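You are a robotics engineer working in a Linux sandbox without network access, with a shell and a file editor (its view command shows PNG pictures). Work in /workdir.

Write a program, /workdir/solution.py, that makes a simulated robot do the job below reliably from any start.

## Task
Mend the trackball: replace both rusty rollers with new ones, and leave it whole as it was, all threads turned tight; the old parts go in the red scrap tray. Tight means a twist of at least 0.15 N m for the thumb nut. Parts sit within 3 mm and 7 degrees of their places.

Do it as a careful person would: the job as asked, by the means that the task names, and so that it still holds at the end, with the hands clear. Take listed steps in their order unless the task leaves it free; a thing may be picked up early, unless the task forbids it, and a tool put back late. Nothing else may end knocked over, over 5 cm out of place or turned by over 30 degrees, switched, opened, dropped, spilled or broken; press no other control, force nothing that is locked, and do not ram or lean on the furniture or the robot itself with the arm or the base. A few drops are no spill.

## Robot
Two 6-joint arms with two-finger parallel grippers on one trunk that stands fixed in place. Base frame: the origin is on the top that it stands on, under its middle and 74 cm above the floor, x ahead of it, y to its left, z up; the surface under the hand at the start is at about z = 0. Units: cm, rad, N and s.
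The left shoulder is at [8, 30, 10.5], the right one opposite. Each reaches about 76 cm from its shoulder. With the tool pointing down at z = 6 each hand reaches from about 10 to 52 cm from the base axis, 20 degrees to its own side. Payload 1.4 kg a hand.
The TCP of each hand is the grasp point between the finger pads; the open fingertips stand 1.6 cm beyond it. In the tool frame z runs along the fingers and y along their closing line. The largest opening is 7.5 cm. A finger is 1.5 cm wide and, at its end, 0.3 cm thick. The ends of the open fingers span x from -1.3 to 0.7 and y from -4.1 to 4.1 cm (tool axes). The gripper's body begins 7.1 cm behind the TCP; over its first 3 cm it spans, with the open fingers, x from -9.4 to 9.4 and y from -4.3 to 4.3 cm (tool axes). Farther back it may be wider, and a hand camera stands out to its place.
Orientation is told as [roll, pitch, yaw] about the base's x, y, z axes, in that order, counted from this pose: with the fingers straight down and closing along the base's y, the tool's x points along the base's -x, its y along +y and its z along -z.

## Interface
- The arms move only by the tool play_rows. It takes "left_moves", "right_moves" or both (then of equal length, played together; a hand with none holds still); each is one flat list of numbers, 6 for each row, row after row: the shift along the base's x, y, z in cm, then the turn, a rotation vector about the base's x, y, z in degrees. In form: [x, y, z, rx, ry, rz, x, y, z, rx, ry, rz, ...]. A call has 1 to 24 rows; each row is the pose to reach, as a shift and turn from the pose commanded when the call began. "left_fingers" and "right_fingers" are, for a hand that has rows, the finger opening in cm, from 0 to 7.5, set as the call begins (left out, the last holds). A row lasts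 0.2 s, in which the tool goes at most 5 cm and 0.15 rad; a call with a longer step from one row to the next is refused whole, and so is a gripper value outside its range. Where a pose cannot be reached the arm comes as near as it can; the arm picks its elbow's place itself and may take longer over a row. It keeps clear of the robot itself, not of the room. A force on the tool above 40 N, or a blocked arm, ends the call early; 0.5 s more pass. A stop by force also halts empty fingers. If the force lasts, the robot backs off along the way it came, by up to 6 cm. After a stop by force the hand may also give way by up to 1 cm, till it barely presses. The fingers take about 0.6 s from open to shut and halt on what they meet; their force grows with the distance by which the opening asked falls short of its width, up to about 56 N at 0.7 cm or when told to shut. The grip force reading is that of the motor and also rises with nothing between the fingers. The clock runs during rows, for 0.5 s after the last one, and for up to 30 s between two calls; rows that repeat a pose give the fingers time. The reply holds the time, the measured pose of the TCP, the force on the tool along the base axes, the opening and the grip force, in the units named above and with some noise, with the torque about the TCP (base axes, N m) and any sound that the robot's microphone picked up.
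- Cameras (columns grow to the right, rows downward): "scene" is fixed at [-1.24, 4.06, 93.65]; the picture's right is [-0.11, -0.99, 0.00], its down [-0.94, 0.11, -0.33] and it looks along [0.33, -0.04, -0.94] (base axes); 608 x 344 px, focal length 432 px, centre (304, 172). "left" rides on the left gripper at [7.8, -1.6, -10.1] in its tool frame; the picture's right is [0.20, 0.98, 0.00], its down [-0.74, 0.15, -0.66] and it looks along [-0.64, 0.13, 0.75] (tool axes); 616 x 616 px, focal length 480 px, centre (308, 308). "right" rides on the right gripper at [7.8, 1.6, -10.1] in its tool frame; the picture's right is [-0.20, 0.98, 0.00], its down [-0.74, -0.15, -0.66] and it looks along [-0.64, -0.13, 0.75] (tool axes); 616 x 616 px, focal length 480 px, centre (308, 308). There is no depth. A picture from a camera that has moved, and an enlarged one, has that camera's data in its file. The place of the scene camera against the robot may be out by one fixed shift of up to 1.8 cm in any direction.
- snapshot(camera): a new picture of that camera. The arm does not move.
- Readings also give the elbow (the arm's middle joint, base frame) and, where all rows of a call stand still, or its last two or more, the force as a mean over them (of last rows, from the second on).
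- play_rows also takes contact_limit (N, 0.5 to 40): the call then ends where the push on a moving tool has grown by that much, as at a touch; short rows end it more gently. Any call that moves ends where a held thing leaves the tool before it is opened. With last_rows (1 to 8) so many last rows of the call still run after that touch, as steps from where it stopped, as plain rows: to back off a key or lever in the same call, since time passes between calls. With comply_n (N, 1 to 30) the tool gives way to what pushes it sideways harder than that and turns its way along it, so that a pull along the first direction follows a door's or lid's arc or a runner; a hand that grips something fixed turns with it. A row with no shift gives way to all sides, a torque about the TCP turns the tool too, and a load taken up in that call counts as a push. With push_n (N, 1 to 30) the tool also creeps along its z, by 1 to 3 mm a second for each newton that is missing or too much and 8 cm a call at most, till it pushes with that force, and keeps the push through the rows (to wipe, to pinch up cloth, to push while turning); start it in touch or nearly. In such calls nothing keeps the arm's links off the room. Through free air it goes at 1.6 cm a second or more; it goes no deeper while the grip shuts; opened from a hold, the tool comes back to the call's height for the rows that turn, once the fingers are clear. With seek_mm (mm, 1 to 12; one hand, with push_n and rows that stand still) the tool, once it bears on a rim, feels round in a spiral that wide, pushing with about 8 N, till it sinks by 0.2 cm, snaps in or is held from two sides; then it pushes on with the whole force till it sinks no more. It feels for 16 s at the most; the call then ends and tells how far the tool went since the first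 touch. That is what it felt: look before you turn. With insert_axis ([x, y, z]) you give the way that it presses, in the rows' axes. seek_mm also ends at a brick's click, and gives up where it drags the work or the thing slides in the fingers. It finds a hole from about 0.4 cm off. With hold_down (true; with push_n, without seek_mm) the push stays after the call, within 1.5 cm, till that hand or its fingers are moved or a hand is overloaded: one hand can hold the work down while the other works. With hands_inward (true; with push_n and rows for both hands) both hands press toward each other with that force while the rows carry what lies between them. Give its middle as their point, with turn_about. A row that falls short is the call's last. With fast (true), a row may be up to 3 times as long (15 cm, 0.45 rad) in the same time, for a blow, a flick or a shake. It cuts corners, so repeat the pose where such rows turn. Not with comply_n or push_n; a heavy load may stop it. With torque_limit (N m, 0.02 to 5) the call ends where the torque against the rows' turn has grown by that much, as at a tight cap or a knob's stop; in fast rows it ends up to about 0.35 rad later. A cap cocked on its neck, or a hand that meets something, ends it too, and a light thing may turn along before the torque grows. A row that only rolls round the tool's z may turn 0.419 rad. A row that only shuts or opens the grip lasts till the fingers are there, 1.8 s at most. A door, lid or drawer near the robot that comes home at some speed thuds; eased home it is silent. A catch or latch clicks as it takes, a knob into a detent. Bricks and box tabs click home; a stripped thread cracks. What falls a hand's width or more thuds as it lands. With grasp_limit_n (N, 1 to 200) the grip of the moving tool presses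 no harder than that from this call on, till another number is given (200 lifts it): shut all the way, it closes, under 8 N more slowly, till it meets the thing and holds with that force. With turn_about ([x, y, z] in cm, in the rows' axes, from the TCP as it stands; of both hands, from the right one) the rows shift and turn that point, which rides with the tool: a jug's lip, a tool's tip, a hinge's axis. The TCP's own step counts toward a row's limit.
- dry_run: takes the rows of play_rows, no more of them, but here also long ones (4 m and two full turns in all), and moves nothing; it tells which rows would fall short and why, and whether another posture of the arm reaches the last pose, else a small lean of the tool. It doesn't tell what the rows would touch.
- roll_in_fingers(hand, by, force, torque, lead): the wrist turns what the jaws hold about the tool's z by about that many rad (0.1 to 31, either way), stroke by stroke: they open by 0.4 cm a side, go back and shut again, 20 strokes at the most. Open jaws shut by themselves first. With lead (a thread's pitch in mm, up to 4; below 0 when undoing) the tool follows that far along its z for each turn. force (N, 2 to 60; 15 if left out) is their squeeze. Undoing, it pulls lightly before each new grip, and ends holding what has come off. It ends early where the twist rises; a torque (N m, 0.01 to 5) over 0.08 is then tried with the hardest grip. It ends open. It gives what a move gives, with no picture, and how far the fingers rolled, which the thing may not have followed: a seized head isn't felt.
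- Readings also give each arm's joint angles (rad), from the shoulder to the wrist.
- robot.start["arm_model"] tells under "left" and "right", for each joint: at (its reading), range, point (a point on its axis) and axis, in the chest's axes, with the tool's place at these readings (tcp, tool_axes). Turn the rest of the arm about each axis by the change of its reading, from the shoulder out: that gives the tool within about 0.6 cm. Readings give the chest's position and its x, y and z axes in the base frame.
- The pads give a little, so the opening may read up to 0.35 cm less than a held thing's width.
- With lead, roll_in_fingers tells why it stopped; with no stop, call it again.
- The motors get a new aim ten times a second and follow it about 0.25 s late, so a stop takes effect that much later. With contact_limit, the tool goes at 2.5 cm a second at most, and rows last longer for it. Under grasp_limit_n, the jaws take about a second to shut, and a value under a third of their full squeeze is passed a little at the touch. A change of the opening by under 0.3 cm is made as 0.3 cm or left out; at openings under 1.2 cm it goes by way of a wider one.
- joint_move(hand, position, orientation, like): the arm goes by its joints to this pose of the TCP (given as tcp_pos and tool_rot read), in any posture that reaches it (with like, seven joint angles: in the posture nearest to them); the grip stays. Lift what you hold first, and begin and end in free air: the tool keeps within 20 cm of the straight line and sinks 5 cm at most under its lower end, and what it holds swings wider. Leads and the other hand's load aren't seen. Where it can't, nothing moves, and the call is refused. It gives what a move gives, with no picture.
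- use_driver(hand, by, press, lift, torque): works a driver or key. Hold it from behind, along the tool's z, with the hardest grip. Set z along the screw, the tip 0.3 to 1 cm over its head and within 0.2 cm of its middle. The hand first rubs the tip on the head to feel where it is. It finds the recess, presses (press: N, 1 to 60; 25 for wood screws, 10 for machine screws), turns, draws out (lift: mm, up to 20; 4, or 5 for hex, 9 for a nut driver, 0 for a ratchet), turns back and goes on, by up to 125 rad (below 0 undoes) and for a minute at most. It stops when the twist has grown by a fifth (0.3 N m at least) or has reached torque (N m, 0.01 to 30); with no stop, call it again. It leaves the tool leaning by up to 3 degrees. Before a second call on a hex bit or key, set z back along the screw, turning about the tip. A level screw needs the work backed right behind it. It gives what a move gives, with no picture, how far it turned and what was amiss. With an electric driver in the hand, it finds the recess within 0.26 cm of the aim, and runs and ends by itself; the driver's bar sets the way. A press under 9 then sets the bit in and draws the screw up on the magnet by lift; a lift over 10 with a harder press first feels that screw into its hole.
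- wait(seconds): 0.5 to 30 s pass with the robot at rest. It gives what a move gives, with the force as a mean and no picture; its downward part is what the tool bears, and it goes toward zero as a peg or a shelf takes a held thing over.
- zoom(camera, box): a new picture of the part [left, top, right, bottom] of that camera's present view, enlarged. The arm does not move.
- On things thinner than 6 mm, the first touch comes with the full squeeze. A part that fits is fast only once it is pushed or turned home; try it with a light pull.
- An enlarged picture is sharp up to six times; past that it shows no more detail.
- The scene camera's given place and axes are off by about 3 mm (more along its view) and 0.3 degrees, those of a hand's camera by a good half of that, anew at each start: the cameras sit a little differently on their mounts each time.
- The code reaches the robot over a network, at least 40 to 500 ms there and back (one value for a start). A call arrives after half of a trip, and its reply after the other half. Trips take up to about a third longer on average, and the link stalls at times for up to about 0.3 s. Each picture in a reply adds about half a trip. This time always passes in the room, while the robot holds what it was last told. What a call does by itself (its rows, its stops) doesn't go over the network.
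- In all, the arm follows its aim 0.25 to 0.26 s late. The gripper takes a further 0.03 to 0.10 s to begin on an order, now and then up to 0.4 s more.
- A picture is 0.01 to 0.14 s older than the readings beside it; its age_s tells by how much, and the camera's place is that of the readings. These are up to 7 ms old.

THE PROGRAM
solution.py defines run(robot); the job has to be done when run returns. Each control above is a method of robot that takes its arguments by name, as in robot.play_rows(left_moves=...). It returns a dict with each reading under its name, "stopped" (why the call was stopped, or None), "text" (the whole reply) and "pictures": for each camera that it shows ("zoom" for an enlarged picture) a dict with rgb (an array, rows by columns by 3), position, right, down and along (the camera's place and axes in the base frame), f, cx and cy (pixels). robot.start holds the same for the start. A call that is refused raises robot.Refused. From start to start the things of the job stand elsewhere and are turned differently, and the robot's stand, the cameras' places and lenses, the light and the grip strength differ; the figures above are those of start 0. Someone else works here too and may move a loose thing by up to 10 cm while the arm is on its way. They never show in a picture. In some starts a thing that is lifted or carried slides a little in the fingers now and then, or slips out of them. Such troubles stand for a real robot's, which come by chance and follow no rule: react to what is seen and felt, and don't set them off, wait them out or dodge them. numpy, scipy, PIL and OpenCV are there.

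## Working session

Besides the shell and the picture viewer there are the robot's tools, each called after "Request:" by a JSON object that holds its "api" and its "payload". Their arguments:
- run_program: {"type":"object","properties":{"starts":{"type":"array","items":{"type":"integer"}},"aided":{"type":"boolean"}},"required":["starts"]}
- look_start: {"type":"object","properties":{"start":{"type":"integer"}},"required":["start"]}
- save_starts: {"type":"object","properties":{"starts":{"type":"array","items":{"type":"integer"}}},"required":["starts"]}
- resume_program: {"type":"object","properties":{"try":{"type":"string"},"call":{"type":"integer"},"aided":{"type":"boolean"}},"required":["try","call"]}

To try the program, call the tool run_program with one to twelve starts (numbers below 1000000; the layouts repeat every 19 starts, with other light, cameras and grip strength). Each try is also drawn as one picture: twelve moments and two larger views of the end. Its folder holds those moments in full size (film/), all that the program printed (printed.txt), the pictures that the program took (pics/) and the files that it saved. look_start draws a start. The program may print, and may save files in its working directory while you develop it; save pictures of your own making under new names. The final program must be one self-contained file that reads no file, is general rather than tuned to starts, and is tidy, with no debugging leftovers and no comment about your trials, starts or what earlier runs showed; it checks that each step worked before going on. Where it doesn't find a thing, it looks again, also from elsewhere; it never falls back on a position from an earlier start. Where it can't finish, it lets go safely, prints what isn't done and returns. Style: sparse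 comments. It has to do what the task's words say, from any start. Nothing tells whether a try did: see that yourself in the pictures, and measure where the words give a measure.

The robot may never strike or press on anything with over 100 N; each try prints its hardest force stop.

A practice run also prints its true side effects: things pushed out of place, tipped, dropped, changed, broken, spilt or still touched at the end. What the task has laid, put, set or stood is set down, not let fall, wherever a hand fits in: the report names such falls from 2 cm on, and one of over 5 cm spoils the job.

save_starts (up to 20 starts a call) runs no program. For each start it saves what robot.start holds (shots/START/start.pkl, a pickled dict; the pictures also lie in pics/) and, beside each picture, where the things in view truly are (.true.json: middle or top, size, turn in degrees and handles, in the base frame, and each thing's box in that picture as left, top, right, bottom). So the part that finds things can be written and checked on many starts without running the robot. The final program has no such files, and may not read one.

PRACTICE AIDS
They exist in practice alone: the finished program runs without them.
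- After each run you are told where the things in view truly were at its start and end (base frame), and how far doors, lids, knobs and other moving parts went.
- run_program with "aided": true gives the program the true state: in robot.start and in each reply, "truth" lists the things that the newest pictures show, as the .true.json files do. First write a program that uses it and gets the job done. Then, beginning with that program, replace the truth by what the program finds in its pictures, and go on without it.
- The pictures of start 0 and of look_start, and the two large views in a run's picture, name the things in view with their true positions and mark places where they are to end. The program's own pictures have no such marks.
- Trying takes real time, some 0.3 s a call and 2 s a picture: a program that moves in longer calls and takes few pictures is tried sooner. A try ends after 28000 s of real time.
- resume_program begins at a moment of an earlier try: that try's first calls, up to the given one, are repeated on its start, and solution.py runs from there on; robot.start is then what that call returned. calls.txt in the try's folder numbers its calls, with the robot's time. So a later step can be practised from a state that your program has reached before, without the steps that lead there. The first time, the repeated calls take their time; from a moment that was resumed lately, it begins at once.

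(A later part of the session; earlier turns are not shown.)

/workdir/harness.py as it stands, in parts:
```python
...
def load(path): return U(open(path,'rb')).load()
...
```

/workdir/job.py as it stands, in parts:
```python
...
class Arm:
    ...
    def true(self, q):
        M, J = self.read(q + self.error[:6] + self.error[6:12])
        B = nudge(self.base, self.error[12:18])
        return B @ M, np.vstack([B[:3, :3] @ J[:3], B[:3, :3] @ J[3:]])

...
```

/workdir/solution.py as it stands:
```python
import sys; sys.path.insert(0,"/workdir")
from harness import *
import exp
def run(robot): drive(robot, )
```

View /workdir/v/a.png

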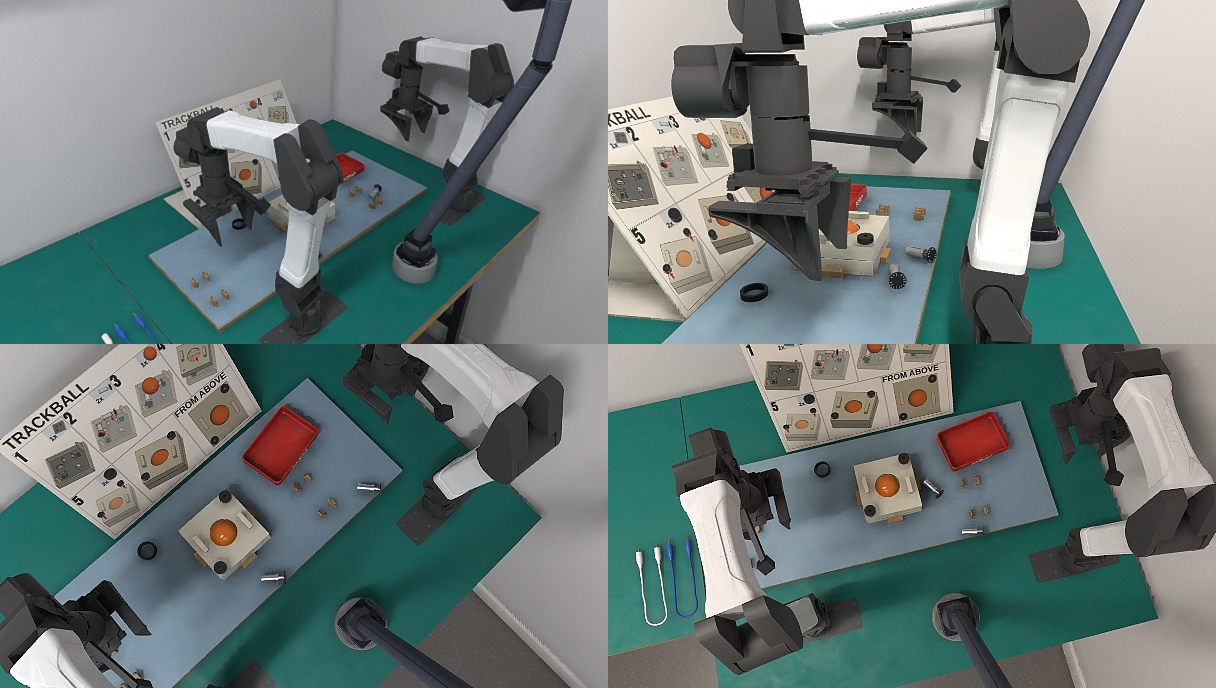

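Request:
{"api": "save_starts", "payload": {"starts": [44,45,100,101,102,103,104,105,106,107,108,109,110,111,112,113,114,115,116,117]}}

```text
shots/44: start.pkl, pics/000_scene.true.json, pics/000_right.true.json, pics/000_left.true.json
shots/45: start.pkl, pics/000_scene.true.json, pics/000_right.true.json, pics/000_left.true.json
shots/100: start.pkl, pics/000_scene.true.json, pics/000_right.true.json, pics/000_left.true.json
shots/101: start.pkl, pics/000_scene.true.json, pics/000_right.true.json, pics/000_left.true.json
shots/102: start.pkl, pics/000_scene.true.json, pics/000_right.true.json, pics/000_left.true.json
shots/103: start.pkl, pics/000_scene.true.json, pics/000_right.true.json, pics/000_left.true.json
shots/104: start.pkl, pics/000_scene.true.json, pics/000_right.true.json, pics/000_left.true.json
shots/105: start.pkl, pics/000_scene.true.json, pics/000_right.true.json, pics/000_left.true.json
shots/106: start.pkl, pics/000_scene.true.json, pics/000_right.true.json, pics/000_left.true.json
shots/107: start.pkl, pics/000_scene.true.json, pics/000_right.true.json, pics/000_left.true.json
shots/108: start.pkl, pics/000_scene.true.json, pics/000_right.true.json, pics/000_left.true.json
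shots/109: start.pkl, pics/000_scene.true.json, pics/000_right.true.json, pics/000_left.true.json
shots/110: start.pkl, pics/000_scene.true.json, pics/000_right.true.json, pics/000_left.true.json
shots/111: start.pkl, pics/000_scene.true.json, pics/000_right.true.json, pics/000_left.true.json
shots/112: start.pkl, pics/000_scene.true.json, pics/000_right.true.json, pics/000_left.true.json
shots/113: start.pkl, pics/000_scene.true.json, pics/000_right.true.json, pics/000_left.true.json
shots/114: start.pkl, pics/000_scene.true.json, pics/000_right.true.json, pics/000_left.true.json
shots/115: start.pkl, pics/000_scene.true.json, pics/000_right.true.json, pics/000_left.true.json
shots/116: start.pkl, pics/000_scene.true.json, pics/000_right.true.json, pics/000_left.true.json
shots/117: start.pkl, pics/000_scene.true.json, pics/000_right.true.json, pics/000_left.true.json
```

Request:
{"api": "save_starts", "payload": {"starts": [118,119,120,121,122,123,124,125,126,127,128,129,130,131,132,133,134,135,136,137]}}

```text
shots/118: start.pkl, pics/000_scene.true.json, pics/000_right.true.json, pics/000_left.true.json
shots/119: start.pkl, pics/000_scene.true.json, pics/000_right.true.json, pics/000_left.true.json
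shots/120: start.pkl, pics/000_scene.true.json, pics/000_right.true.json, pics/000_left.true.json
shots/121: start.pkl, pics/000_scene.true.json, pics/000_right.true.json, pics/000_left.true.json
shots/122: start.pkl, pics/000_scene.true.json, pics/000_right.true.json, pics/000_left.true.json
shots/123: start.pkl, pics/000_scene.true.json, pics/000_right.true.json, pics/000_left.true.json
shots/124: start.pkl, pics/000_scene.true.json, pics/000_right.true.json, pics/000_left.true.json
shots/125: start.pkl, pics/000_scene.true.json, pics/000_right.true.json, pics/000_left.true.json
shots/126: start.pkl, pics/000_scene.true.json, pics/000_right.true.json, pics/000_left.true.json
shots/127: start.pkl, pics/000_scene.true.json, pics/000_right.true.json, pics/000_left.true.json
shots/128: start.pkl, pics/000_scene.true.json, pics/000_right.true.json, pics/000_left.true.json
shots/129: start.pkl, pics/000_scene.true.json, pics/000_right.true.json, pics/000_left.true.json
shots/130: start.pkl, pics/000_scene.true.json, pics/000_right.true.json, pics/000_left.true.json
shots/131: start.pkl, pics/000_scene.true.json, pics/000_right.true.json, pics/000_left.true.json
shots/132: start.pkl, pics/000_scene.true.json, pics/000_right.true.json, pics/000_left.true.json
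shots/133: start.pkl, pics/000_scene.true.json, pics/000_right.true.json, pics/000_left.true.json
shots/134: start.pkl, pics/000_scene.true.json, pics/000_right.true.json, pics/000_left.true.json
shots/135: start.pkl, pics/000_scene.true.json, pics/000_right.true.json, pics/000_left.true.json
shots/136: start.pkl, pics/000_scene.true.json, pics/000_right.true.json, pics/000_left.true.json
shots/137: start.pkl, pics/000_scene.true.json, pics/000_right.true.json, pics/000_left.true.json
```

```bash
cd /workdir && python - <<'E'
import pickle,glob,numpy as np,json
np.set_printoptions(precision=0,suppress=True)
out=[]
for s in sorted(int(p.split('/')[1]) for p in glob.glob('shots/*/start.pkl')):
    st=pickle.load(open('shots/%d/start.pkl'%s,'rb')); p=st['pictures']['scene']
    T=json.load(open('shots/%d/pics/000_scene.true.json'%s))
    things=T if isinstance(T,list) else T.get('things',T)
    b=[t for t in things if 'base' in t.get('name','')]
    out.append('%d/%d %s f%d %s'%(s,s%19,np.array(p['position']),p['f'],np.round(b[0]['middle'][:2]) if b else None))
for i in range(0,len(out),3): print(' | '.join(out[i:i+3]))
E
```

```text
Traceback (most recent call last):
  File "<stdin>", line 9, in <module>
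KeyError: 'middle'
```

```bash
cd /workdir; ls; wc -l src/*.py; cat build.sh drv.sh; ls runs | tail -20
```

```text
__pycache__
build.sh
drv.sh
dv.py
ed.py
exp.py
harness.py
job.py
lg.py
mont.py
obs_tiles.pkl
old
pics
runs
shots
show.py
solution.py
src
start0
sv.py
t1.py
t2.py
t3.py
t4.py
t5.py
t6.py
v
  214 src/a_geom.py
  164 src/b_models.py
  263 src/c_view.py
  281 src/d_arm.py
  275 src/e_bench.py
  468 src/f_job.py
 1665 total
#!/bin/bash
cd /workdir; cat src/*.py > job.py
#!/bin/bash
# drv.sh 'args for drive'
cd /workdir; ./build.sh
printf 'import sys; sys.path.insert(0,"/workdir")\nfrom harness import *\nimport exp\ndef run(robot): drive(robot, %s)\n' "$1" > solution.py
python -c "import job" 
014_start11
014_start13
014_start3
014_start7
015_start3
016_start3
017_start3
018_start3
019_start3
020_start3
021_start38
021_start39
021_start40
021_start41
021_start42
021_start43
021_start44
021_start45
021_start46
021_start47
```

```bash
cd /workdir; cat src/a_geom.py src/b_models.py
```

```text
import cv2
import numpy as np
from scipy.optimize import least_squares
from scipy.spatial.transform import Rotation

inv, norm, rad = np.linalg.inv, np.linalg.norm, np.radians
X, Y, Z = np.eye(3)
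DOWN = np.diag([-1.0, 1.0, -1.0])
HERE = np.eye(4)
HANDS = ("left", "right")


class Mishap(Exception):
    """A step went wrong; it may be tried again."""


# ---------------------------------------------------------------- geometry

def turn(w):
    return cv2.Rodrigues(np.asarray(w, float))[0]


def rotvec(R):
    return Rotation.from_matrix(R[:3, :3]).as_rotvec()


def frame(p=(0, 0, 0), R=np.eye(3)):
    M = np.eye(4)
    M[:3, :3], M[:3, 3] = R, p
    return M


def flat(x, y, z=0.0, yaw=0.0):
    return frame((x, y, z), turn(Z * yaw))


def spun(axis, degrees):
    return frame(R=turn(axis * rad(degrees)))


def apply(M, P):
    return np.asarray(P, float) @ M[:3, :3].T + M[:3, 3]


def nudge(M, d):
    """M shifted by d[:3] and turned by d[3:] about its own origin, in the outer axes."""
    return frame(M[:3, 3] + d[:3], turn(d[3:]) @ M[:3, :3])


def raised(M, height):
    return frame(M[:3, 3] + Z * height, M[:3, :3])


def gap(A, B):
    return np.r_[A[:3, 3] - B[:3, 3], rotvec(A[:3, :3] @ B[:3, :3].T)]


def unit(v):
    return v / (norm(v, axis=-1, keepdims=True) + 1e-12)


def heading(v):
    return np.arctan2(v[1], v[0])


def wrap(a, period=2 * np.pi):
    return (a + period / 2) % period - period / 2


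# ---------------------------------------------------------------- shapes

def segment(a, b, step):
    a, b = np.asarray(a, float), np.asarray(b, float)
    n = max(2, int(norm(b - a) / step))
    return np.c_[a + np.outer((np.arange(n) + 0.5) / n, b - a), np.tile(unit(b - a), (n, 1))]


def circle(centre, radius, axis, step):
    u = unit(np.cross(axis, np.eye(3)[np.argmin(np.abs(axis))]))
    v = np.cross(axis, u)
    a = np.linspace(0, 2 * np.pi, max(16, int(2 * np.pi * radius / step)), endpoint=False)[:, None]
    return np.c_[centre + radius * (np.cos(a) * u + np.sin(a) * v), np.cos(a) * v - np.sin(a) * u]


def rectangle(x, y, z, step, corner=0.0):
    return np.vstack([segment((corner - x, s * y, z), (x - corner, s * y, z), step) for s in (-1, 1)]
                     + [segment((s * x, corner - y, z), (s * x, y - corner, z), step) for s in (-1, 1)])


class Solid:
    """A box, cylinder or sphere along the axes: `curved` lists the axes across which it is round."""

    def __init__(self, centre, half, curved=(), step=None):
        self.centre, self.half = np.array(centre, float), np.array(half, float)
        self.curved, self.step = list(curved), step
        self.straight = [k for k in range(3) if k not in curved]

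    def edges(self, eye):
        c, h, step = self.centre, self.half, self.step
        if not self.curved:
            out = []
            for k in range(3):
                along, u, v = np.roll(np.diag(h), -k, 0)
                out += [segment(c + i * u + j * v - along, c + i * u + j * v + along, step)
                        for i in (-1, 1) for j in (-1, 1)]
            return out
        r = h[self.curved[0]]
        to_eye = eye - c
        to_eye[self.straight] = 0
        s = min(r / norm(to_eye), 1.0)
        middle, reach = c + unit(to_eye) * r * s, r * np.sqrt(1 - s * s)
        if not self.straight:
            return [circle(middle, reach, unit(to_eye), step)]
        axis = np.eye(3)[self.straight[0]]
        end, side = axis * h, np.cross(axis, unit(to_eye)) * reach
        return ([circle(c + i * end, r, axis, step) for i in (-1, 1)]
                + [segment(middle + i * side - end, middle + i * side + end, step) for i in (-1, 1)])

    def hides(self, eye, P):
        half = self.half - 0.012
        o, d = (eye - self.centre) / half, (P - eye) / half
        first, last = np.zeros(len(P)), np.ones(len(P))
        for k in self.straight:
            t = (np.array([[-1], [1]]) - o[k]) / np.where(d[:, k] == 0, 1e-12, d[:, k])
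            first, last = np.maximum(first, t.min(0)), np.minimum(last, t.max(0))
        if self.curved:
            o, d = o[self.curved], d[:, self.curved]
            a, b = (d * d).sum(1) + 1e-12, d @ o
            root = np.sqrt(np.maximum(b * b - a * (o @ o - 1), 0))
            first, last = np.maximum(first, (-b - root) / a), np.minimum(last, (-b + root) / a)
        return first < last

    def distance(self, P):
        d = np.abs(P - self.centre)
        out = (d - self.half)[:, self.straight]
        if self.curved:
            out = np.c_[out, norm(d[:, self.curved], axis=1) - self.half[self.curved[0]]]
        return norm(np.maximum(out, 0), axis=1) + np.minimum(out.max(1), 0)

    def skin(self):
        U = np.stack(np.meshgrid(*[np.linspace(-1, 1, 3 + int(1.4 * h)) for h in self.half]), -1).reshape(-1, 3)
        U = U[np.abs(U).max(1) == 1]
        U[:, self.curved] = unit(U[:, self.curved])
        return self.centre + U * self.half


def box(x, y, z, step=None):
    span = np.array([x, y, z], float)
    return Solid(span.mean(1), np.abs(span[:, 1] - span[:, 0]) / 2, (), step)


def peg(x, y, z, radius, step=None):
    return Solid((x, y, np.mean(z)), (radius, radius, (z[1] - z[0]) / 2), (0, 1), step)


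def rod(x, radius, step=None):
    return Solid((np.mean(x), 0, 0), ((x[1] - x[0]) / 2, radius, radius), (1, 2), step)


def walls(x, y, z, thick):
    return ([box((-x, x), (s * y, s * (y - thick)), z) for s in (-1, 1)]
            + [box((s * x, s * (x - thick)), (-y, y), z) for s in (-1, 1)])


class Shape:
    """Solids (those with a step show their edges) and further edges, as points with tangents."""

    def __init__(self, solids, lines=()):
        self.solids, self.lines = list(solids), list(lines)
        self.skin = np.vstack([np.zeros((0, 3))] + [s.skin() for s in self.solids])
        P = np.vstack([self.skin] + [E[:, :3] for E in self.lines])
        self.bounds = box(*zip(P.min(0) - 0.1, P.max(0) + 0.1))

    def hides(self, eye, P):
        hidden = self.bounds.hides(eye, P)
        if hidden.any():
            Q = P[hidden]
            hidden[hidden] = np.any([np.zeros(len(Q), bool)] + [s.hides(eye, Q) for s in self.solids], axis=0)
        return hidden

    def edges(self, eye):
        E = np.vstack(self.lines + [e for s in self.solids if s.step for e in s.edges(eye)])
        return E[~self.hides(eye, E[:, :3])]

    def distance(self, P):
        d = self.bounds.distance(P)
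        near = d < 3
        if near.any():
            d[near] = np.min([s.distance(P[near]) for s in self.solids], axis=0)
        return d


class Group:
    """Shapes, each with its pose."""

    def __init__(self, items):
        self.items = [(shape, M, inv(M)) for shape, M in items]

    def hides(self, eye, P):
        hidden = np.zeros(len(P), bool)
        for shape, _, back in self.items:
            hidden |= shape.hides(apply(back, eye), apply(back, P))
        return hidden

    def edges(self, eye):
        out = []
        for shape, M, back in self.items:
            E = shape.edges(apply(back, eye))
            out.append(np.c_[apply(M, E[:, :3]), E[:, 3:] @ M[:3, :3].T])
        E = np.vstack(out)
        return E[~self.hides(eye, E[:, :3])]

    def distance(self, P):
        return np.min([shape.distance(apply(back, P)) for shape, _, back in self.items], axis=0)


# ---------------------------------------------------------------- the hand

TIP = 1.48


def pointing(yaw, lean=0.0, towards=None):
    """Fingers down with the camera facing along yaw, then their tips leant towards a heading."""
    towards = yaw if towards is None else towards
    return turn(lean * np.array([np.sin(towards), -np.cos(towards), 0])) @ turn(Z * yaw) @ DOWN


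def facing(M):
    return heading(M[:3, 1]) - np.pi / 2


def finger_points(width, side):
    """Corners of one finger: along its outer edge on the camera's side, then along its pad's far edge."""
    P = np.array([(0.66, 0.267, 1.38), (0.685, 0.708, -1.21), (0.675, 1.644, -3.42),
                  (-0.89, -0.039, 1.18), (-4.36, 0.134, -2.92), (0.5, -0.039, TIP), (-0.65, -0.039, TIP),
                  (0.664, 0.02, TIP), (0.664, 0.15, TIP)])
    return (P + (0, width / 2, 0)) * (1, side, 1)


def fingers(width):
    return Shape([], [segment(P[a], P[b], step) for P in (finger_points(width, s) for s in (-1, 1))
                      for a, b, step in ((0, 1, 0.2), (1, 2, 0.2), (3, 4, 0.2), (5, 6, 0.18), (7, 8, 0.04))])


def hand_points(*widths):
    P = [(x, y, z) for x in (-9.4, -4.7, 0, 4.7, 9.4) for y in (-4.5, 0, 4.5) for z in (-7.1, -12)]
    for z in (TIP, 1.1, 0.6, 0, -0.7, -1.5, -2.4, -3.4, -5):
        far, thick = max(-0.65 - 0.84 * (TIP - z), -5.5), np.interp(z, (-5, -3.4, -1.2, TIP), (2.3, 1.65, 0.7, 0.27))
        for x in np.linspace(far, 0.68, 5):
            P += [(x, s * (w / 2 + np.interp(x, (far, 0), (0.25, thick))), z) for s in (-1, 1) for w in widths]
    return np.array(P)


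HAND = Shape([box((-9.4, 9.4), (-5, 5), (-26, -7)), box((-5.5, 1), (-5.5, 5.5), (-7, TIP))])


# ---------------------------------------------------------------- the parts, in the trackball's frame

BOARD_Z, FLOOR_Z, LID_Z, HALF, TRAY_FLOOR = 1.4, 2.0, 6.3, 6.4, 0.3
BOARD_HALF = np.array([15.0, 37.0])
STUDS = [flat(-5, 5, LID_Z), flat(5, -5, LID_Z)]
SEATS = [flat(3.35, 0, 3.6, np.pi / 2), flat(0, 3.35, 3.6)]
BALL_SEAT, BALL_REST = flat(0, 0, 4.92), flat(9, 14, 4.66)
THREAD, LEAD = 0.56, 0.1 / (2 * np.pi)
TIGHT = 0.44  # N m as read: 0.15 for the nut, the wrist's own friction, and a margin


def bearings(foot):
    solids = []
    for s, stop in ((1, -0.12), (-1, -0.5)):
        x = (1.2 * s, 1.7 * s)
        solids += [box(x, (-1.08, 1.08), (-foot, -0.82), 0.3), box((1.77 * s, 2.06 * s), (-0.6, 0.6), (-foot, stop), 0.3)]
        solids += [box(x, (0.85 * t, 1.08 * t), (-0.82, -0.17), 0.3) for t in (-1, 1)]
    return Shape(solids)


BOARD = Shape([box((-15, 15), (-37, 37), (0, BOARD_Z), 0.8)])
BLOCKS = Shape([box(*((6.43 * s, 7.55 * s), (-1.79, 1.79))[::k], (BOARD_Z, 2.37), 0.4) for s in (-1, 1) for k in (-1, 1)])
RING = Shape([peg(9, 14, (BOARD_Z, 2.22), 1.89, 0.3)], [circle((9, 14, 2.22), 1.49, Z, 0.3)])
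BASE = Shape(walls(HALF, HALF, (BOARD_Z, 4), 0.4)
             + [peg(*M[:2, 3], z, r, 0.2) for M in STUDS for z, r in (((FLOOR_Z, 5.97), 0.67), ((5.97, 6.83), 0.29))],
             [rectangle(h, h, z, 0.35) for h, z in ((HALF, 4), (6, 4), (6, FLOOR_Z), (HALF, BOARD_Z))])
CRADLES = [(bearings(1.8), flat(x, y, 3.2, np.pi / 2)) for x, y in ((-2.5, -19), (-10, -19), (-1.5, 32.5), (-9, 32.5))]
AROUND = [(shape, HERE) for shape in (BOARD, BLOCKS, RING)] + CRADLES
INSIDE = [(bearings(1.6), M) for M in SEATS]
IDLER = (Shape([rod((-0.75, 0.75), 0.7)]), flat(-2.37, -2.37, 3.6, -np.pi / 4))
LEAFLET = (Shape([box((0, 1), (-25, 25), (0, 33))]), frame((15, 0, 0), turn(Y * 0.61)))
TRUNK = Shape([peg(0, 0, (0, 70), 4.5)] + [box((-4, 11), (20 * s, 40 * s), (0, 2)) for s in (-1, 1)]
              + [peg(6, 30 * s, (0, 14), 6) for s in (-1, 1)])


def ground(P):
    return np.where(np.all(np.abs(np.asarray(P)[..., :2]) < BOARD_HALF, -1), BOARD_Z, 0.0)


class Part:
    """A kind of thing: how it looks, how it lies, and how it may be held.

    paints: points of each colour; the first colour, at `key`, is what a search starts from.
    holds: (cost, the tool's pose on it); spins: turns that leave it the same; loose: axes it is seen to turn about.
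    rise: how far it is lifted straight up; stops: heights at which it is lined up on its way into a seat.
    """

    def __init__(self, name, shape, paints, key, rest, yaws, loose, grain,
                 holds=(), spins=(HERE,), width=0.0, opening=0.0, force=30, rise=2.5, seats=(), stops=(), length=0.0):
        self.name, self.shape, self.key, self.rest, self.grain = name, shape, np.array(key, float), rest, grain
        self.paints = {colour: np.array(P, float)[:, :3] for colour, P in paints.items()}
        self.yaws, self.loose, self.spins = rad(np.array(yaws, float)), np.array(loose, float), spins
        self.holds = [(cost, inv(M)) for cost, M in holds]
        self.width, self.opening, self.force, self.rise = width, opening, force, rise
        self.seats, self.stops, self.length = seats, stops, length

    def lying(self, x, y, yaw=0.0, z=None):
        return flat(x, y, ground((x, y)) if z is None else z, yaw) @ self.rest

    def propped(self, pose, height):
        """A level pose and, where the part's far end is over another level, the pose tipped onto that."""
        ends = apply(pose, [self.key, self.key + self.length * X])
        step = np.diff(height(ends))[0]
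        if not 0.5 < abs(step) < 2:
            return [pose]
        return [pose, pose @ frame(self.key, turn(-Y * step / self.length)) @ frame(-self.key)]

    def off(self, pose, place):
        """How far a pose lies from a place, and by what angle that can be seen."""
        turned = [np.arccos(np.clip(pose[:3, k] @ place[:3, k], -1, 1)) for k in range(3) if np.delete(self.loose, k).all()]
        return norm(pose[:3, 3] - place[:3, 3]), max(turned, default=0.0)

    def slack(self, pose, shift, turns, axes=np.eye(3)):
        """Likely errors along and about the given axes, less the turns that can't be seen."""
        seen = pose[:3, :3] @ np.diag(self.loose) @ pose[:3, :3].T
        out = np.zeros((6, 6))
        out[:3, :3], out[3:, 3:] = axes * shift, seen @ (axes * turns)
        return out


def grip_at(point, pitch, yaw=0, pad=(0, 0, 0)):
    return frame(point, pointing(rad(yaw), rad(pitch))) @ frame(-np.array(pad))


def roller(name, colour):
    shape = Shape([rod((-1.2, 1.2), 0.7, 0.15), rod((1.2, 1.7), 0.8, 0.15), rod((-1.7, -1.2), 0.8, 0.15),
                   rod((-2.9, -1.7), 0.3, 0.15), rod((-3.1, -2.9), 1.3, 0.15)])
    paints = {"black": np.vstack([circle(X * x, 0.62, X, 1) for x in (-3.1, -2.9)]),
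              colour: np.vstack([circle(X * x, 0.7, X, 1) for x in (-0.9, -0.5, 0.5, 0.9)])}
    holds = [(abs(pitch - 10) / 15 + yaw / 180, grip_at((0, 0, 0), pitch, yaw, (-0.25, 0, TIP - 0.6)))
             for yaw in (0, 180) for pitch in (10, 5, 15, 0, 20, 26, -8)]
    return Part(name, shape, paints, (-3, 0, 0), frame((0, 0, 0.98), turn(Y * 0.107)), range(0, 360, 15), (0, 1, 1), 0.4,
                holds, [spun(X, a) for a in range(-32, 33, 4)], width=1.32, opening=2.8,
                seats=SEATS, stops=(1.0, 0.5, 0.2), length=4.5)


NEW, RUSTY = roller("new roller", "grey"), roller("rusty roller", "orange")
NUT = Part("thumb nut", Shape([peg(0, 0, (0, 1.18), 1.235, 0.15)], [circle((0, 0, 1.18), 0.3, Z, 0.15)]),
           {"black": circle((0, 0, 1.18), 0.8, Z, 1)}, (0, 0, 1.1), HERE, [0], (1, 1, 0), 0.3,
           [(pitch / 15, grip_at((0, 0, 1.75), pitch, 0, (-0.2, 0, 0))) for pitch in range(0, 22, 3)],
           [spun(Z, a) for a in range(0, 360, 15)], width=2.27, opening=3.7, seats=STUDS, stops=(0.7, 0.25))
BALL = Part("ball", Shape([Solid((0, 0, 0), [2.86] * 3, (0, 1, 2), 0.25)]),
            {"orange": np.vstack([circle(Z * z, r, Z, 1) for z, r in ((2.7, 0.95), (2.05, 2.0))])},
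            (0, 0, 0), flat(0, 0, 2.86), [0], (0, 0, 0), 0.6,
            [(pitch / 15, grip_at((0, 0, 0), pitch, 0, (-0.1, 0, TIP - 0.52 + 0.008 * pitch))) for pitch in range(0, 25, 4)],
            [spun(Z, a) for a in range(0, 360, 15)], width=5.62, opening=7.0, rise=3.5,
            seats=(BALL_SEAT, BALL_REST), stops=(0.9,))
COVER = Part("cover", Shape([box((-HALF, HALF), (-HALF, HALF), (4, LID_Z), 0.35)]
                            + [box((-0.8 * s, 3.15 * s), (4.25 * s, 5.15 * s), (LID_Z, 7.3), 0.25) for s in (-1, 1)],
                            [circle((0, 0, LID_Z), 2.75, Z, 0.3)] + [circle(M[:3, 3], 0.37, Z, 0.15) for M in STUDS]),
             {"pale": circle((0, 0, LID_Z), 3.7, Z, 1)}, (0, 3.6, LID_Z), flat(0, 0, -4), range(-90, 90, 10), (1, 1, 1), 0.8,
             [(abs(pitch - 6) / 15, grip_at((x * s, 4.7 * s, 7.98), pitch, yaw + 90 - 90 * s))
              for s in (1, -1) for x, yaw in ((0.2, 0), (1.0, 180)) for pitch in range(0, 25, 3)],
             width=0.9, opening=2.4, force=200, rise=5.0, seats=(HERE,), stops=(3.2, 1.4, 1.1, 0.6))
TRAY = Part("scrap tray", Shape(walls(7.3, 4.85, (0, 2.48), 0.15),
                                [rectangle(x, y, z, 0.3, 0.9) for x, y, z in ((7.5, 5, 2.48), (7.23, 4.74, 2.48), (7.3, 4.85, 0))]),
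            {"red": rectangle(6, 3.7, 2.5, 1.5)}, (0, 0, 1.5), HERE, range(0, 180, 10), (1, 1, 1), 0.8)
WHOLE = Part("trackball", Group(AROUND + [(BASE, HERE), (COVER.shape, HERE), (BALL.shape, BALL_SEAT)]
                                + [(NUT.shape, M) for M in STUDS]),
             {"orange": apply(BALL_SEAT, BALL.paints["orange"]), "grey": COVER.paints["pale"],
              "black": np.vstack([apply(M, NUT.paints["black"]) for M in STUDS])},
             (0, 0, 7), HERE, range(0, 360, 5), (1, 1, 1), 0.6)
```

```bash
cd /workdir; cat src/c_view.py
```

```text
# ---------------------------------------------------------------- fitting shapes to pictures

def sample(image, uv):
    uv = np.asarray(uv, np.float32)
    return cv2.remap(image, uv[..., 0], uv[..., 1], cv2.INTER_LINEAR, borderMode=cv2.BORDER_REPLICATE)


class View:
    """A picture, its camera's pose, and the part of it that the fingers leave free."""

    def __init__(self, picture):
        self.rgb, self.f = picture["rgb"], picture["f"]
        self.middle = np.array([picture["cx"], picture["cy"]]) - 0.5
        u, _, v = np.linalg.svd(np.c_[picture["right"], picture["down"], picture["along"]])
        self.pose = frame(picture["position"], u @ v)
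        self.size = np.array(self.rgb.shape[1::-1])
        self.free = np.ones(self.rgb.shape[:2], np.uint8)
        self.screens, self.maps, self.masks = Group([]), {}, {}
        self.tone = cv2.GaussianBlur(np.sqrt(self.rgb.astype(np.float32) + 6), (0, 0), 0.9)

    def pixels(self, Q):
        return Q[..., :2] / np.maximum(Q[..., 2:], 0.5) * self.f + self.middle

    def project(self, P):
        return self.pixels(apply(inv(self.pose), P))

    def on_plane(self, uv, z):
        uv = np.asarray(uv, float)
        ray = np.concatenate([(uv - self.middle) / self.f, np.ones_like(uv[..., :1])], -1) @ self.pose[:3, :3].T
        return self.pose[:3, 3] + ray * ((z - self.pose[2, 3]) / np.minimum(ray[..., 2:], -1e-3))

    def shows(self, uv, margin=3):
        inside = np.all((uv >= margin) & (uv < self.size - 1 - margin), -1)
        i = np.clip(np.rint(uv), 0, self.size - 1).astype(int)
        return inside & (self.free[i[..., 1], i[..., 0]] > 0)

    def sees(self, P):
        seen = self.shows(self.project(P))
        seen[seen] = ~self.screens.hides(self.pose[:3, 3], P[seen])
        return seen

    def block(self, points, margin=7):
        hull = cv2.convexHull(np.rint(self.project(points)).astype(np.int32))
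        cv2.fillConvexPoly(self.free, hull, 0)
        cv2.polylines(self.free, [hull], True, 0, margin)

    def edges(self, shape, M):
        """The shape's edge points that can be seen when it stands at M, in its own frame."""
        E = shape.edges(apply(inv(M), self.pose[:3, 3]))
        return E[self.sees(apply(M, E[:, :3]))]

    def mask(self, colour):
        """Where the picture has a colour; tint and brightness are judged against the blue board."""
        if not self.masks:
            r, g, b = np.moveaxis(2 * np.log(self.tone), 2, 0)
            r, b = r - g, b - g
            blue = (r < -0.06) & (r > -0.33) & (b > 0.01) & (b < 0.28) & (g > 4.2) & (self.free > 0)
            uv = np.argwhere(blue[::4, ::4])[:, ::-1] * 4
            u, v = uv[ground(self.on_plane(uv, BOARD_Z)) > 0].T
            r0, b0, g0 = (np.median(c[v, u]) for c in (r, b, g)) if len(u) > 300 else (-0.17, 0.11, np.percentile(g, 70))
            plain = (np.abs(r) < 0.36) & (np.abs(b) < 0.36)
            self.masks = {"black": (np.abs(r - 0.2) < 0.56) & (np.abs(b) < 0.3) & (cv2.erode(g, np.ones((3, 3))) < g0 - 0.6),
                          "grey": plain & (g > g0 - 1.1),
                          "pale": plain & (r - b > r0 - b0 + 0.17) & (g > g0 - 0.9),
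                          "orange": (r > 0.36) & (b < -0.22 * r - 0.15), "red": (r > 0.6) & (b > -0.22 * r - 0.1),
                          "bare": (np.hypot(r - r0, b - b0) < 0.11) & (g > g0 - 1.0) | (r < -0.4)}
        return self.masks[colour]

    def share(self, colour, P, unseen=0.5):
        """The share of the points (last but one axis) that show in a colour."""
        uv = self.project(P)
        i = np.clip(np.rint(uv), 0, self.size - 1).astype(int)
        return np.where(self.shows(uv), self.mask(colour)[i[..., 1], i[..., 0]], unseen).mean(-1)

    def normals(self, E, M):
        uv = self.project(apply(M, E[:, :3]))
        t = unit(self.project(apply(M, E[:, :3] + 0.01 * E[:, 3:6])) - uv)
        return uv, t[:, ::-1] * (1, -1)

    def edge_maps(self, spread):
        """Edge strength from 0 to 1 for each of 12 directions, spread over so many pixels."""
        if not self.maps:
            gx, gy = (cv2.Sobel(self.tone, cv2.CV_32F, *k, scale=1 / 8) for k in ((1, 0), (0, 1)))
            xx, xy, yy = (gx * gx).sum(2), (gx * gy).sum(2), (gy * gy).sum(2)
            self.maps[0] = []
            for a in np.arange(12) * np.pi / 12:
                c, s = np.float32(np.cos(a)), np.float32(np.sin(a))
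                across = np.maximum(c * c * xx + 2 * c * s * xy + s * s * yy, 0)
                e = np.maximum(np.sqrt(across) - 2 * np.sqrt(np.maximum(xx + yy - across, 0)) - 0.04, 0)
                self.maps[0].append(e / (e + 0.2) * self.free)
        if spread not in self.maps:
            disc = cv2.getStructuringElement(cv2.MORPH_RECT, (2 * (spread // 2) + 1,) * 2)
            self.maps[spread] = np.array([cv2.blur(cv2.dilate(m, disc), disc.shape) for m in self.maps[0]])
        return self.maps[spread]

    def scores(self, E, poses, spread):
        """How well the edge points E lie on the picture's edges, for each of many poses."""
        C = inv(self.pose) @ poses
        Q = E[:, :3] @ C[:, :3, :3].transpose(0, 2, 1) + C[:, None, :3, 3]
        uv = self.pixels(Q)
        t = self.pixels(Q + 0.01 * E[:, 3:6] @ C[:, :3, :3].transpose(0, 2, 1)) - uv
        way = np.rint(np.arctan2(-t[..., 0], t[..., 1]) * 12 / np.pi).astype(int) % 12
        i = np.clip(np.rint(uv), 0, self.size - 1).astype(int)
        return np.where(self.shows(uv), self.edge_maps(spread)[way, i[..., 1], i[..., 0]], 0.15).mean(1)

    def offsets(self, uv, n, reach):
        """For each point, how far along n the best edge lies, and its strength from 0 to 1."""
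        d = np.arange(-reach - 1, reach + 1.01, 0.5)
        line = uv[:, None] + n[:, None] * d[:, None]
        t = (n[:, ::-1] * (1, -1))[:, None]
        colour = sum(sample(self.tone, line + k * t) for k in (-1.5, 0, 1.5)) / 3
        g = norm(colour[:, 2:] - colour[:, :-2], axis=2)
        mid, d = g[:, 1:-1], d[2:-2]
        peak = (mid >= g[:, :-2]) & (mid > g[:, 2:])
        strength = np.maximum(mid - 0.05, 0) / (mid + 0.15) * peak
        k = np.argmax(strength * np.exp(-0.5 * (d / (0.7 * reach)) ** 2), 1)
        rows = np.arange(len(uv))
        a, b, c = g[rows, k], g[rows, k + 1], g[rows, k + 2]
        return d[k] + 0.25 * np.clip((a - c) / np.minimum(a - 2 * b + c, -1e-6), -1, 1), strength[rows, k]


class Fit:
    """A shape's pose near a guess. The columns of `slack` are its likely errors: shifts and turns."""

    def __init__(self, views, shape, guess, slack):
        self.views, self.shape, self.guess = views, shape, guess
        self.slack = np.diag(slack) if np.ndim(slack) == 1 else slack
        self.u, self.quality = np.zeros(self.slack.shape[1]), 0.0

    @property
    def pose(self):
        return nudge(self.guess, self.slack @ self.u)

    def poses(self, U):
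        D = U @ self.slack.T
        out = np.tile(self.guess, (len(U), 1, 1))
        out[:, :3, :3] = Rotation.from_rotvec(D[:, 3:]).as_matrix() @ self.guess[:3, :3]
        out[:, :3, 3] += D[:, :3]
        return out

    def rows(self, view, E):
        """Pixels and normals of the edge points, and how they move along these with each column."""
        uv, n = view.normals(E, self.pose)
        moved = self.poses(self.u + 1e-3 * np.eye(len(self.u)))
        return uv, n, np.array([((view.project(apply(M, E[:, :3])) - uv) * n).sum(1) for M in moved]).T * 1e3

    def search(self, tries=4):
        """Annealed random search, then a fine fit from several of its best ends."""
        rng, count, size = np.random.default_rng(0), 1500, len(self.u)
        edges = [view.edges(self.shape, self.guess) for view in self.views]
        edges = [(v, E[::len(E) // 150 + 1]) for v, E in zip(self.views, edges) if len(E) > 8]
        if not edges:
            return self.refine()
        J = np.vstack([self.rows(v, E)[2] for v, E in edges])
        H = J.T @ J / len(J)
        U = rng.standard_normal((2 * count, size))
        U[0] = 0
        for spread in [s for s in (24, 16, 12, 8, 6) if s < 1.2 * np.sqrt(np.trace(H))] + [4, 2]:
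            step = np.linalg.cholesky(inv(H * size / (0.6 * spread) ** 2 + 4 * np.eye(size)))
            for _ in range(2):
                score = np.mean([v.scores(E, self.poses(U), spread) for v, E in edges], 0) - 0.003 * (U * U).sum(1)
                best = self.distinct(U[np.argsort(-score)[:300]], H, 0.4 * spread, 40)
                U = np.vstack([best, np.repeat(best, count // len(best), 0)])
                U[len(best):] += rng.standard_normal((len(U) - len(best), size)) @ step.T
        ends = []
        for self.u in list(self.distinct(best, H, 3.0, tries)) + [np.zeros(size)]:
            self.refine((4, 3, 2))
            ends.append((self.quality - 0.003 * self.u @ self.u, self.u))
        self.u = max(ends, key=lambda e: e[0])[1]
        return self.refine((2, 2))

    @staticmethod
    def distinct(U, H, apart, count):
        kept = []
        while len(U) and len(kept) < count:
            kept.append(U[0])
            U = U[np.einsum("ij,jk,ik->i", U - U[0], H, U - U[0]) > apart ** 2]
        return np.array(kept)

    def refine(self, reaches=(8, 6, 4, 3, 2, 2)):
        self.quality, self.count, self.covariance = 0.0, 0, self.slack @ self.slack.T
        for reach in reaches:
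            J, d, w = [], [], []
            for view in self.views:
                E = view.edges(self.shape, self.pose)
                if len(E):
                    uv, n, moves = self.rows(view, E)
                    offset, strength = view.offsets(uv, n, reach)
                    J.append(moves), d.append(offset), w.append(strength)
            if sum(map(len, d)) < 10:
                self.quality = 0.0
                break
            J, d, w = np.vstack(J), np.concatenate(d), np.concatenate(w)
            du = np.zeros(len(self.u))
            for width in (reach, 0.6 * reach, 0.4 * reach, 0.4 * reach):
                # neighbouring points err together, so each counts for little
                k = 0.2 * w / (1 + ((d - J @ du) / width) ** 2) ** 2
                A = J.T @ (J * k[:, None]) + np.eye(len(du))
                du = np.linalg.solve(A, J.T @ (k * d) - self.u)
            self.u = self.u + du
            self.quality, self.count = np.mean(w * np.exp(-0.5 * ((d - J @ du) / 1.2) ** 2)), len(d)
            self.covariance = self.slack @ inv(A) @ self.slack.T
        return self


def painted(view, part, pose):
    """How well the worst of a part's colours agrees with the view."""
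    shares = []
    for colour, P in part.paints.items():
        P = apply(pose, P[~part.shape.hides(apply(inv(pose), view.pose[:3, 3]), P)])
        P = P[view.sees(P)]
        if len(P) > 2:
            shares.append(view.share(colour, P))
    return min(shares, default=0.0)


def match(view, part, guess, slack, least=0.4, wide=True):
    """A fit of the part near a guess, if its edges and colours agree with the view."""
    fit = Fit([view], part.shape, guess, slack)
    fit = fit.search() if wide else fit.refine((5, 4, 3, 2, 2))
    fit.share = fit.count / len(part.shape.edges(apply(inv(fit.pose), view.pose[:3, 3])))
    if fit.quality > least and fit.share > 0.25 and painted(view, part, fit.pose) > 0.6:
        return fit


def hunches(view, part, height, allowed, most=5):
    """Likely poses of a part anywhere in a view, the best first."""
    eye, uv = view.pose[:3, 3], np.argwhere((view.mask(next(iter(part.paints))) & (view.free > 0))[::2, ::2])[:, ::-1] * 2
    lift = apply(part.rest, part.key)[2]
    P = view.on_plane(uv, lift + BOARD_Z)
    P = view.on_plane(uv, lift + height(P)[:, None])
    P = P[allowed(P)]
    P = P[np.unique(np.rint(P[:, :2] / part.grain), axis=0, return_index=True)[1]]
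    blocks, found = np.unique(P[:, :2] // max(8, norm(eye) / 5), axis=0, return_inverse=True)[1].ravel(), []
    for Q in (P[blocks == k] for k in np.unique(blocks)):
        spread = int(np.clip(0.6 * part.grain * view.f / norm(Q[0] - eye) + 1, 1, 8)) * 2
        for yaw in part.yaws:
            poses = np.tile(flat(0, 0, 0, yaw) @ part.rest, (len(Q), 1, 1))
            poses[:, :3, 3] = Q - poses[0, :3, :3] @ part.key
            own = apply(inv(poses.mean(0)), eye)
            colour = np.ones(len(Q))
            for name, points in part.paints.items():
                points = points[~part.shape.hides(own, points)]
                if len(points):
                    colour *= view.share(name, points @ poses[0, :3, :3].T + poses[:, None, :3, 3])
            if colour.max() > 0.4:
                E, poses, colour = part.shape.edges(own), poses[colour > 0.4], colour[colour > 0.4]
                score = view.scores(E[::len(E) // 90 + 1], poses, spread) * np.sqrt(colour)
                found += [(score[k], poses[k]) for k in np.argsort(-score)[:2] if score[k] > 0.25]
    kept = []
    for _, M in sorted(found, key=lambda f: -f[0]):
        if len(kept) < most and all(norm(gap(M, N) * (1, 1, 1, 3, 3, 3)) > 4 * part.grain for N in kept):
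            kept.append(M)
    return kept


def detect(view, part, height, allowed):
    """Fits of the part anywhere in a view."""
    fits = [match(view, part, M, part.slack(M, (0.6, 0.6, 0.6), np.array([0.4, 0.4, 0.35]) / (1 + 5 * part.grain)))
            for level in hunches(view, part, height, allowed) for M in part.propped(level, height)]
    return [fit for fit in fits if fit]
```

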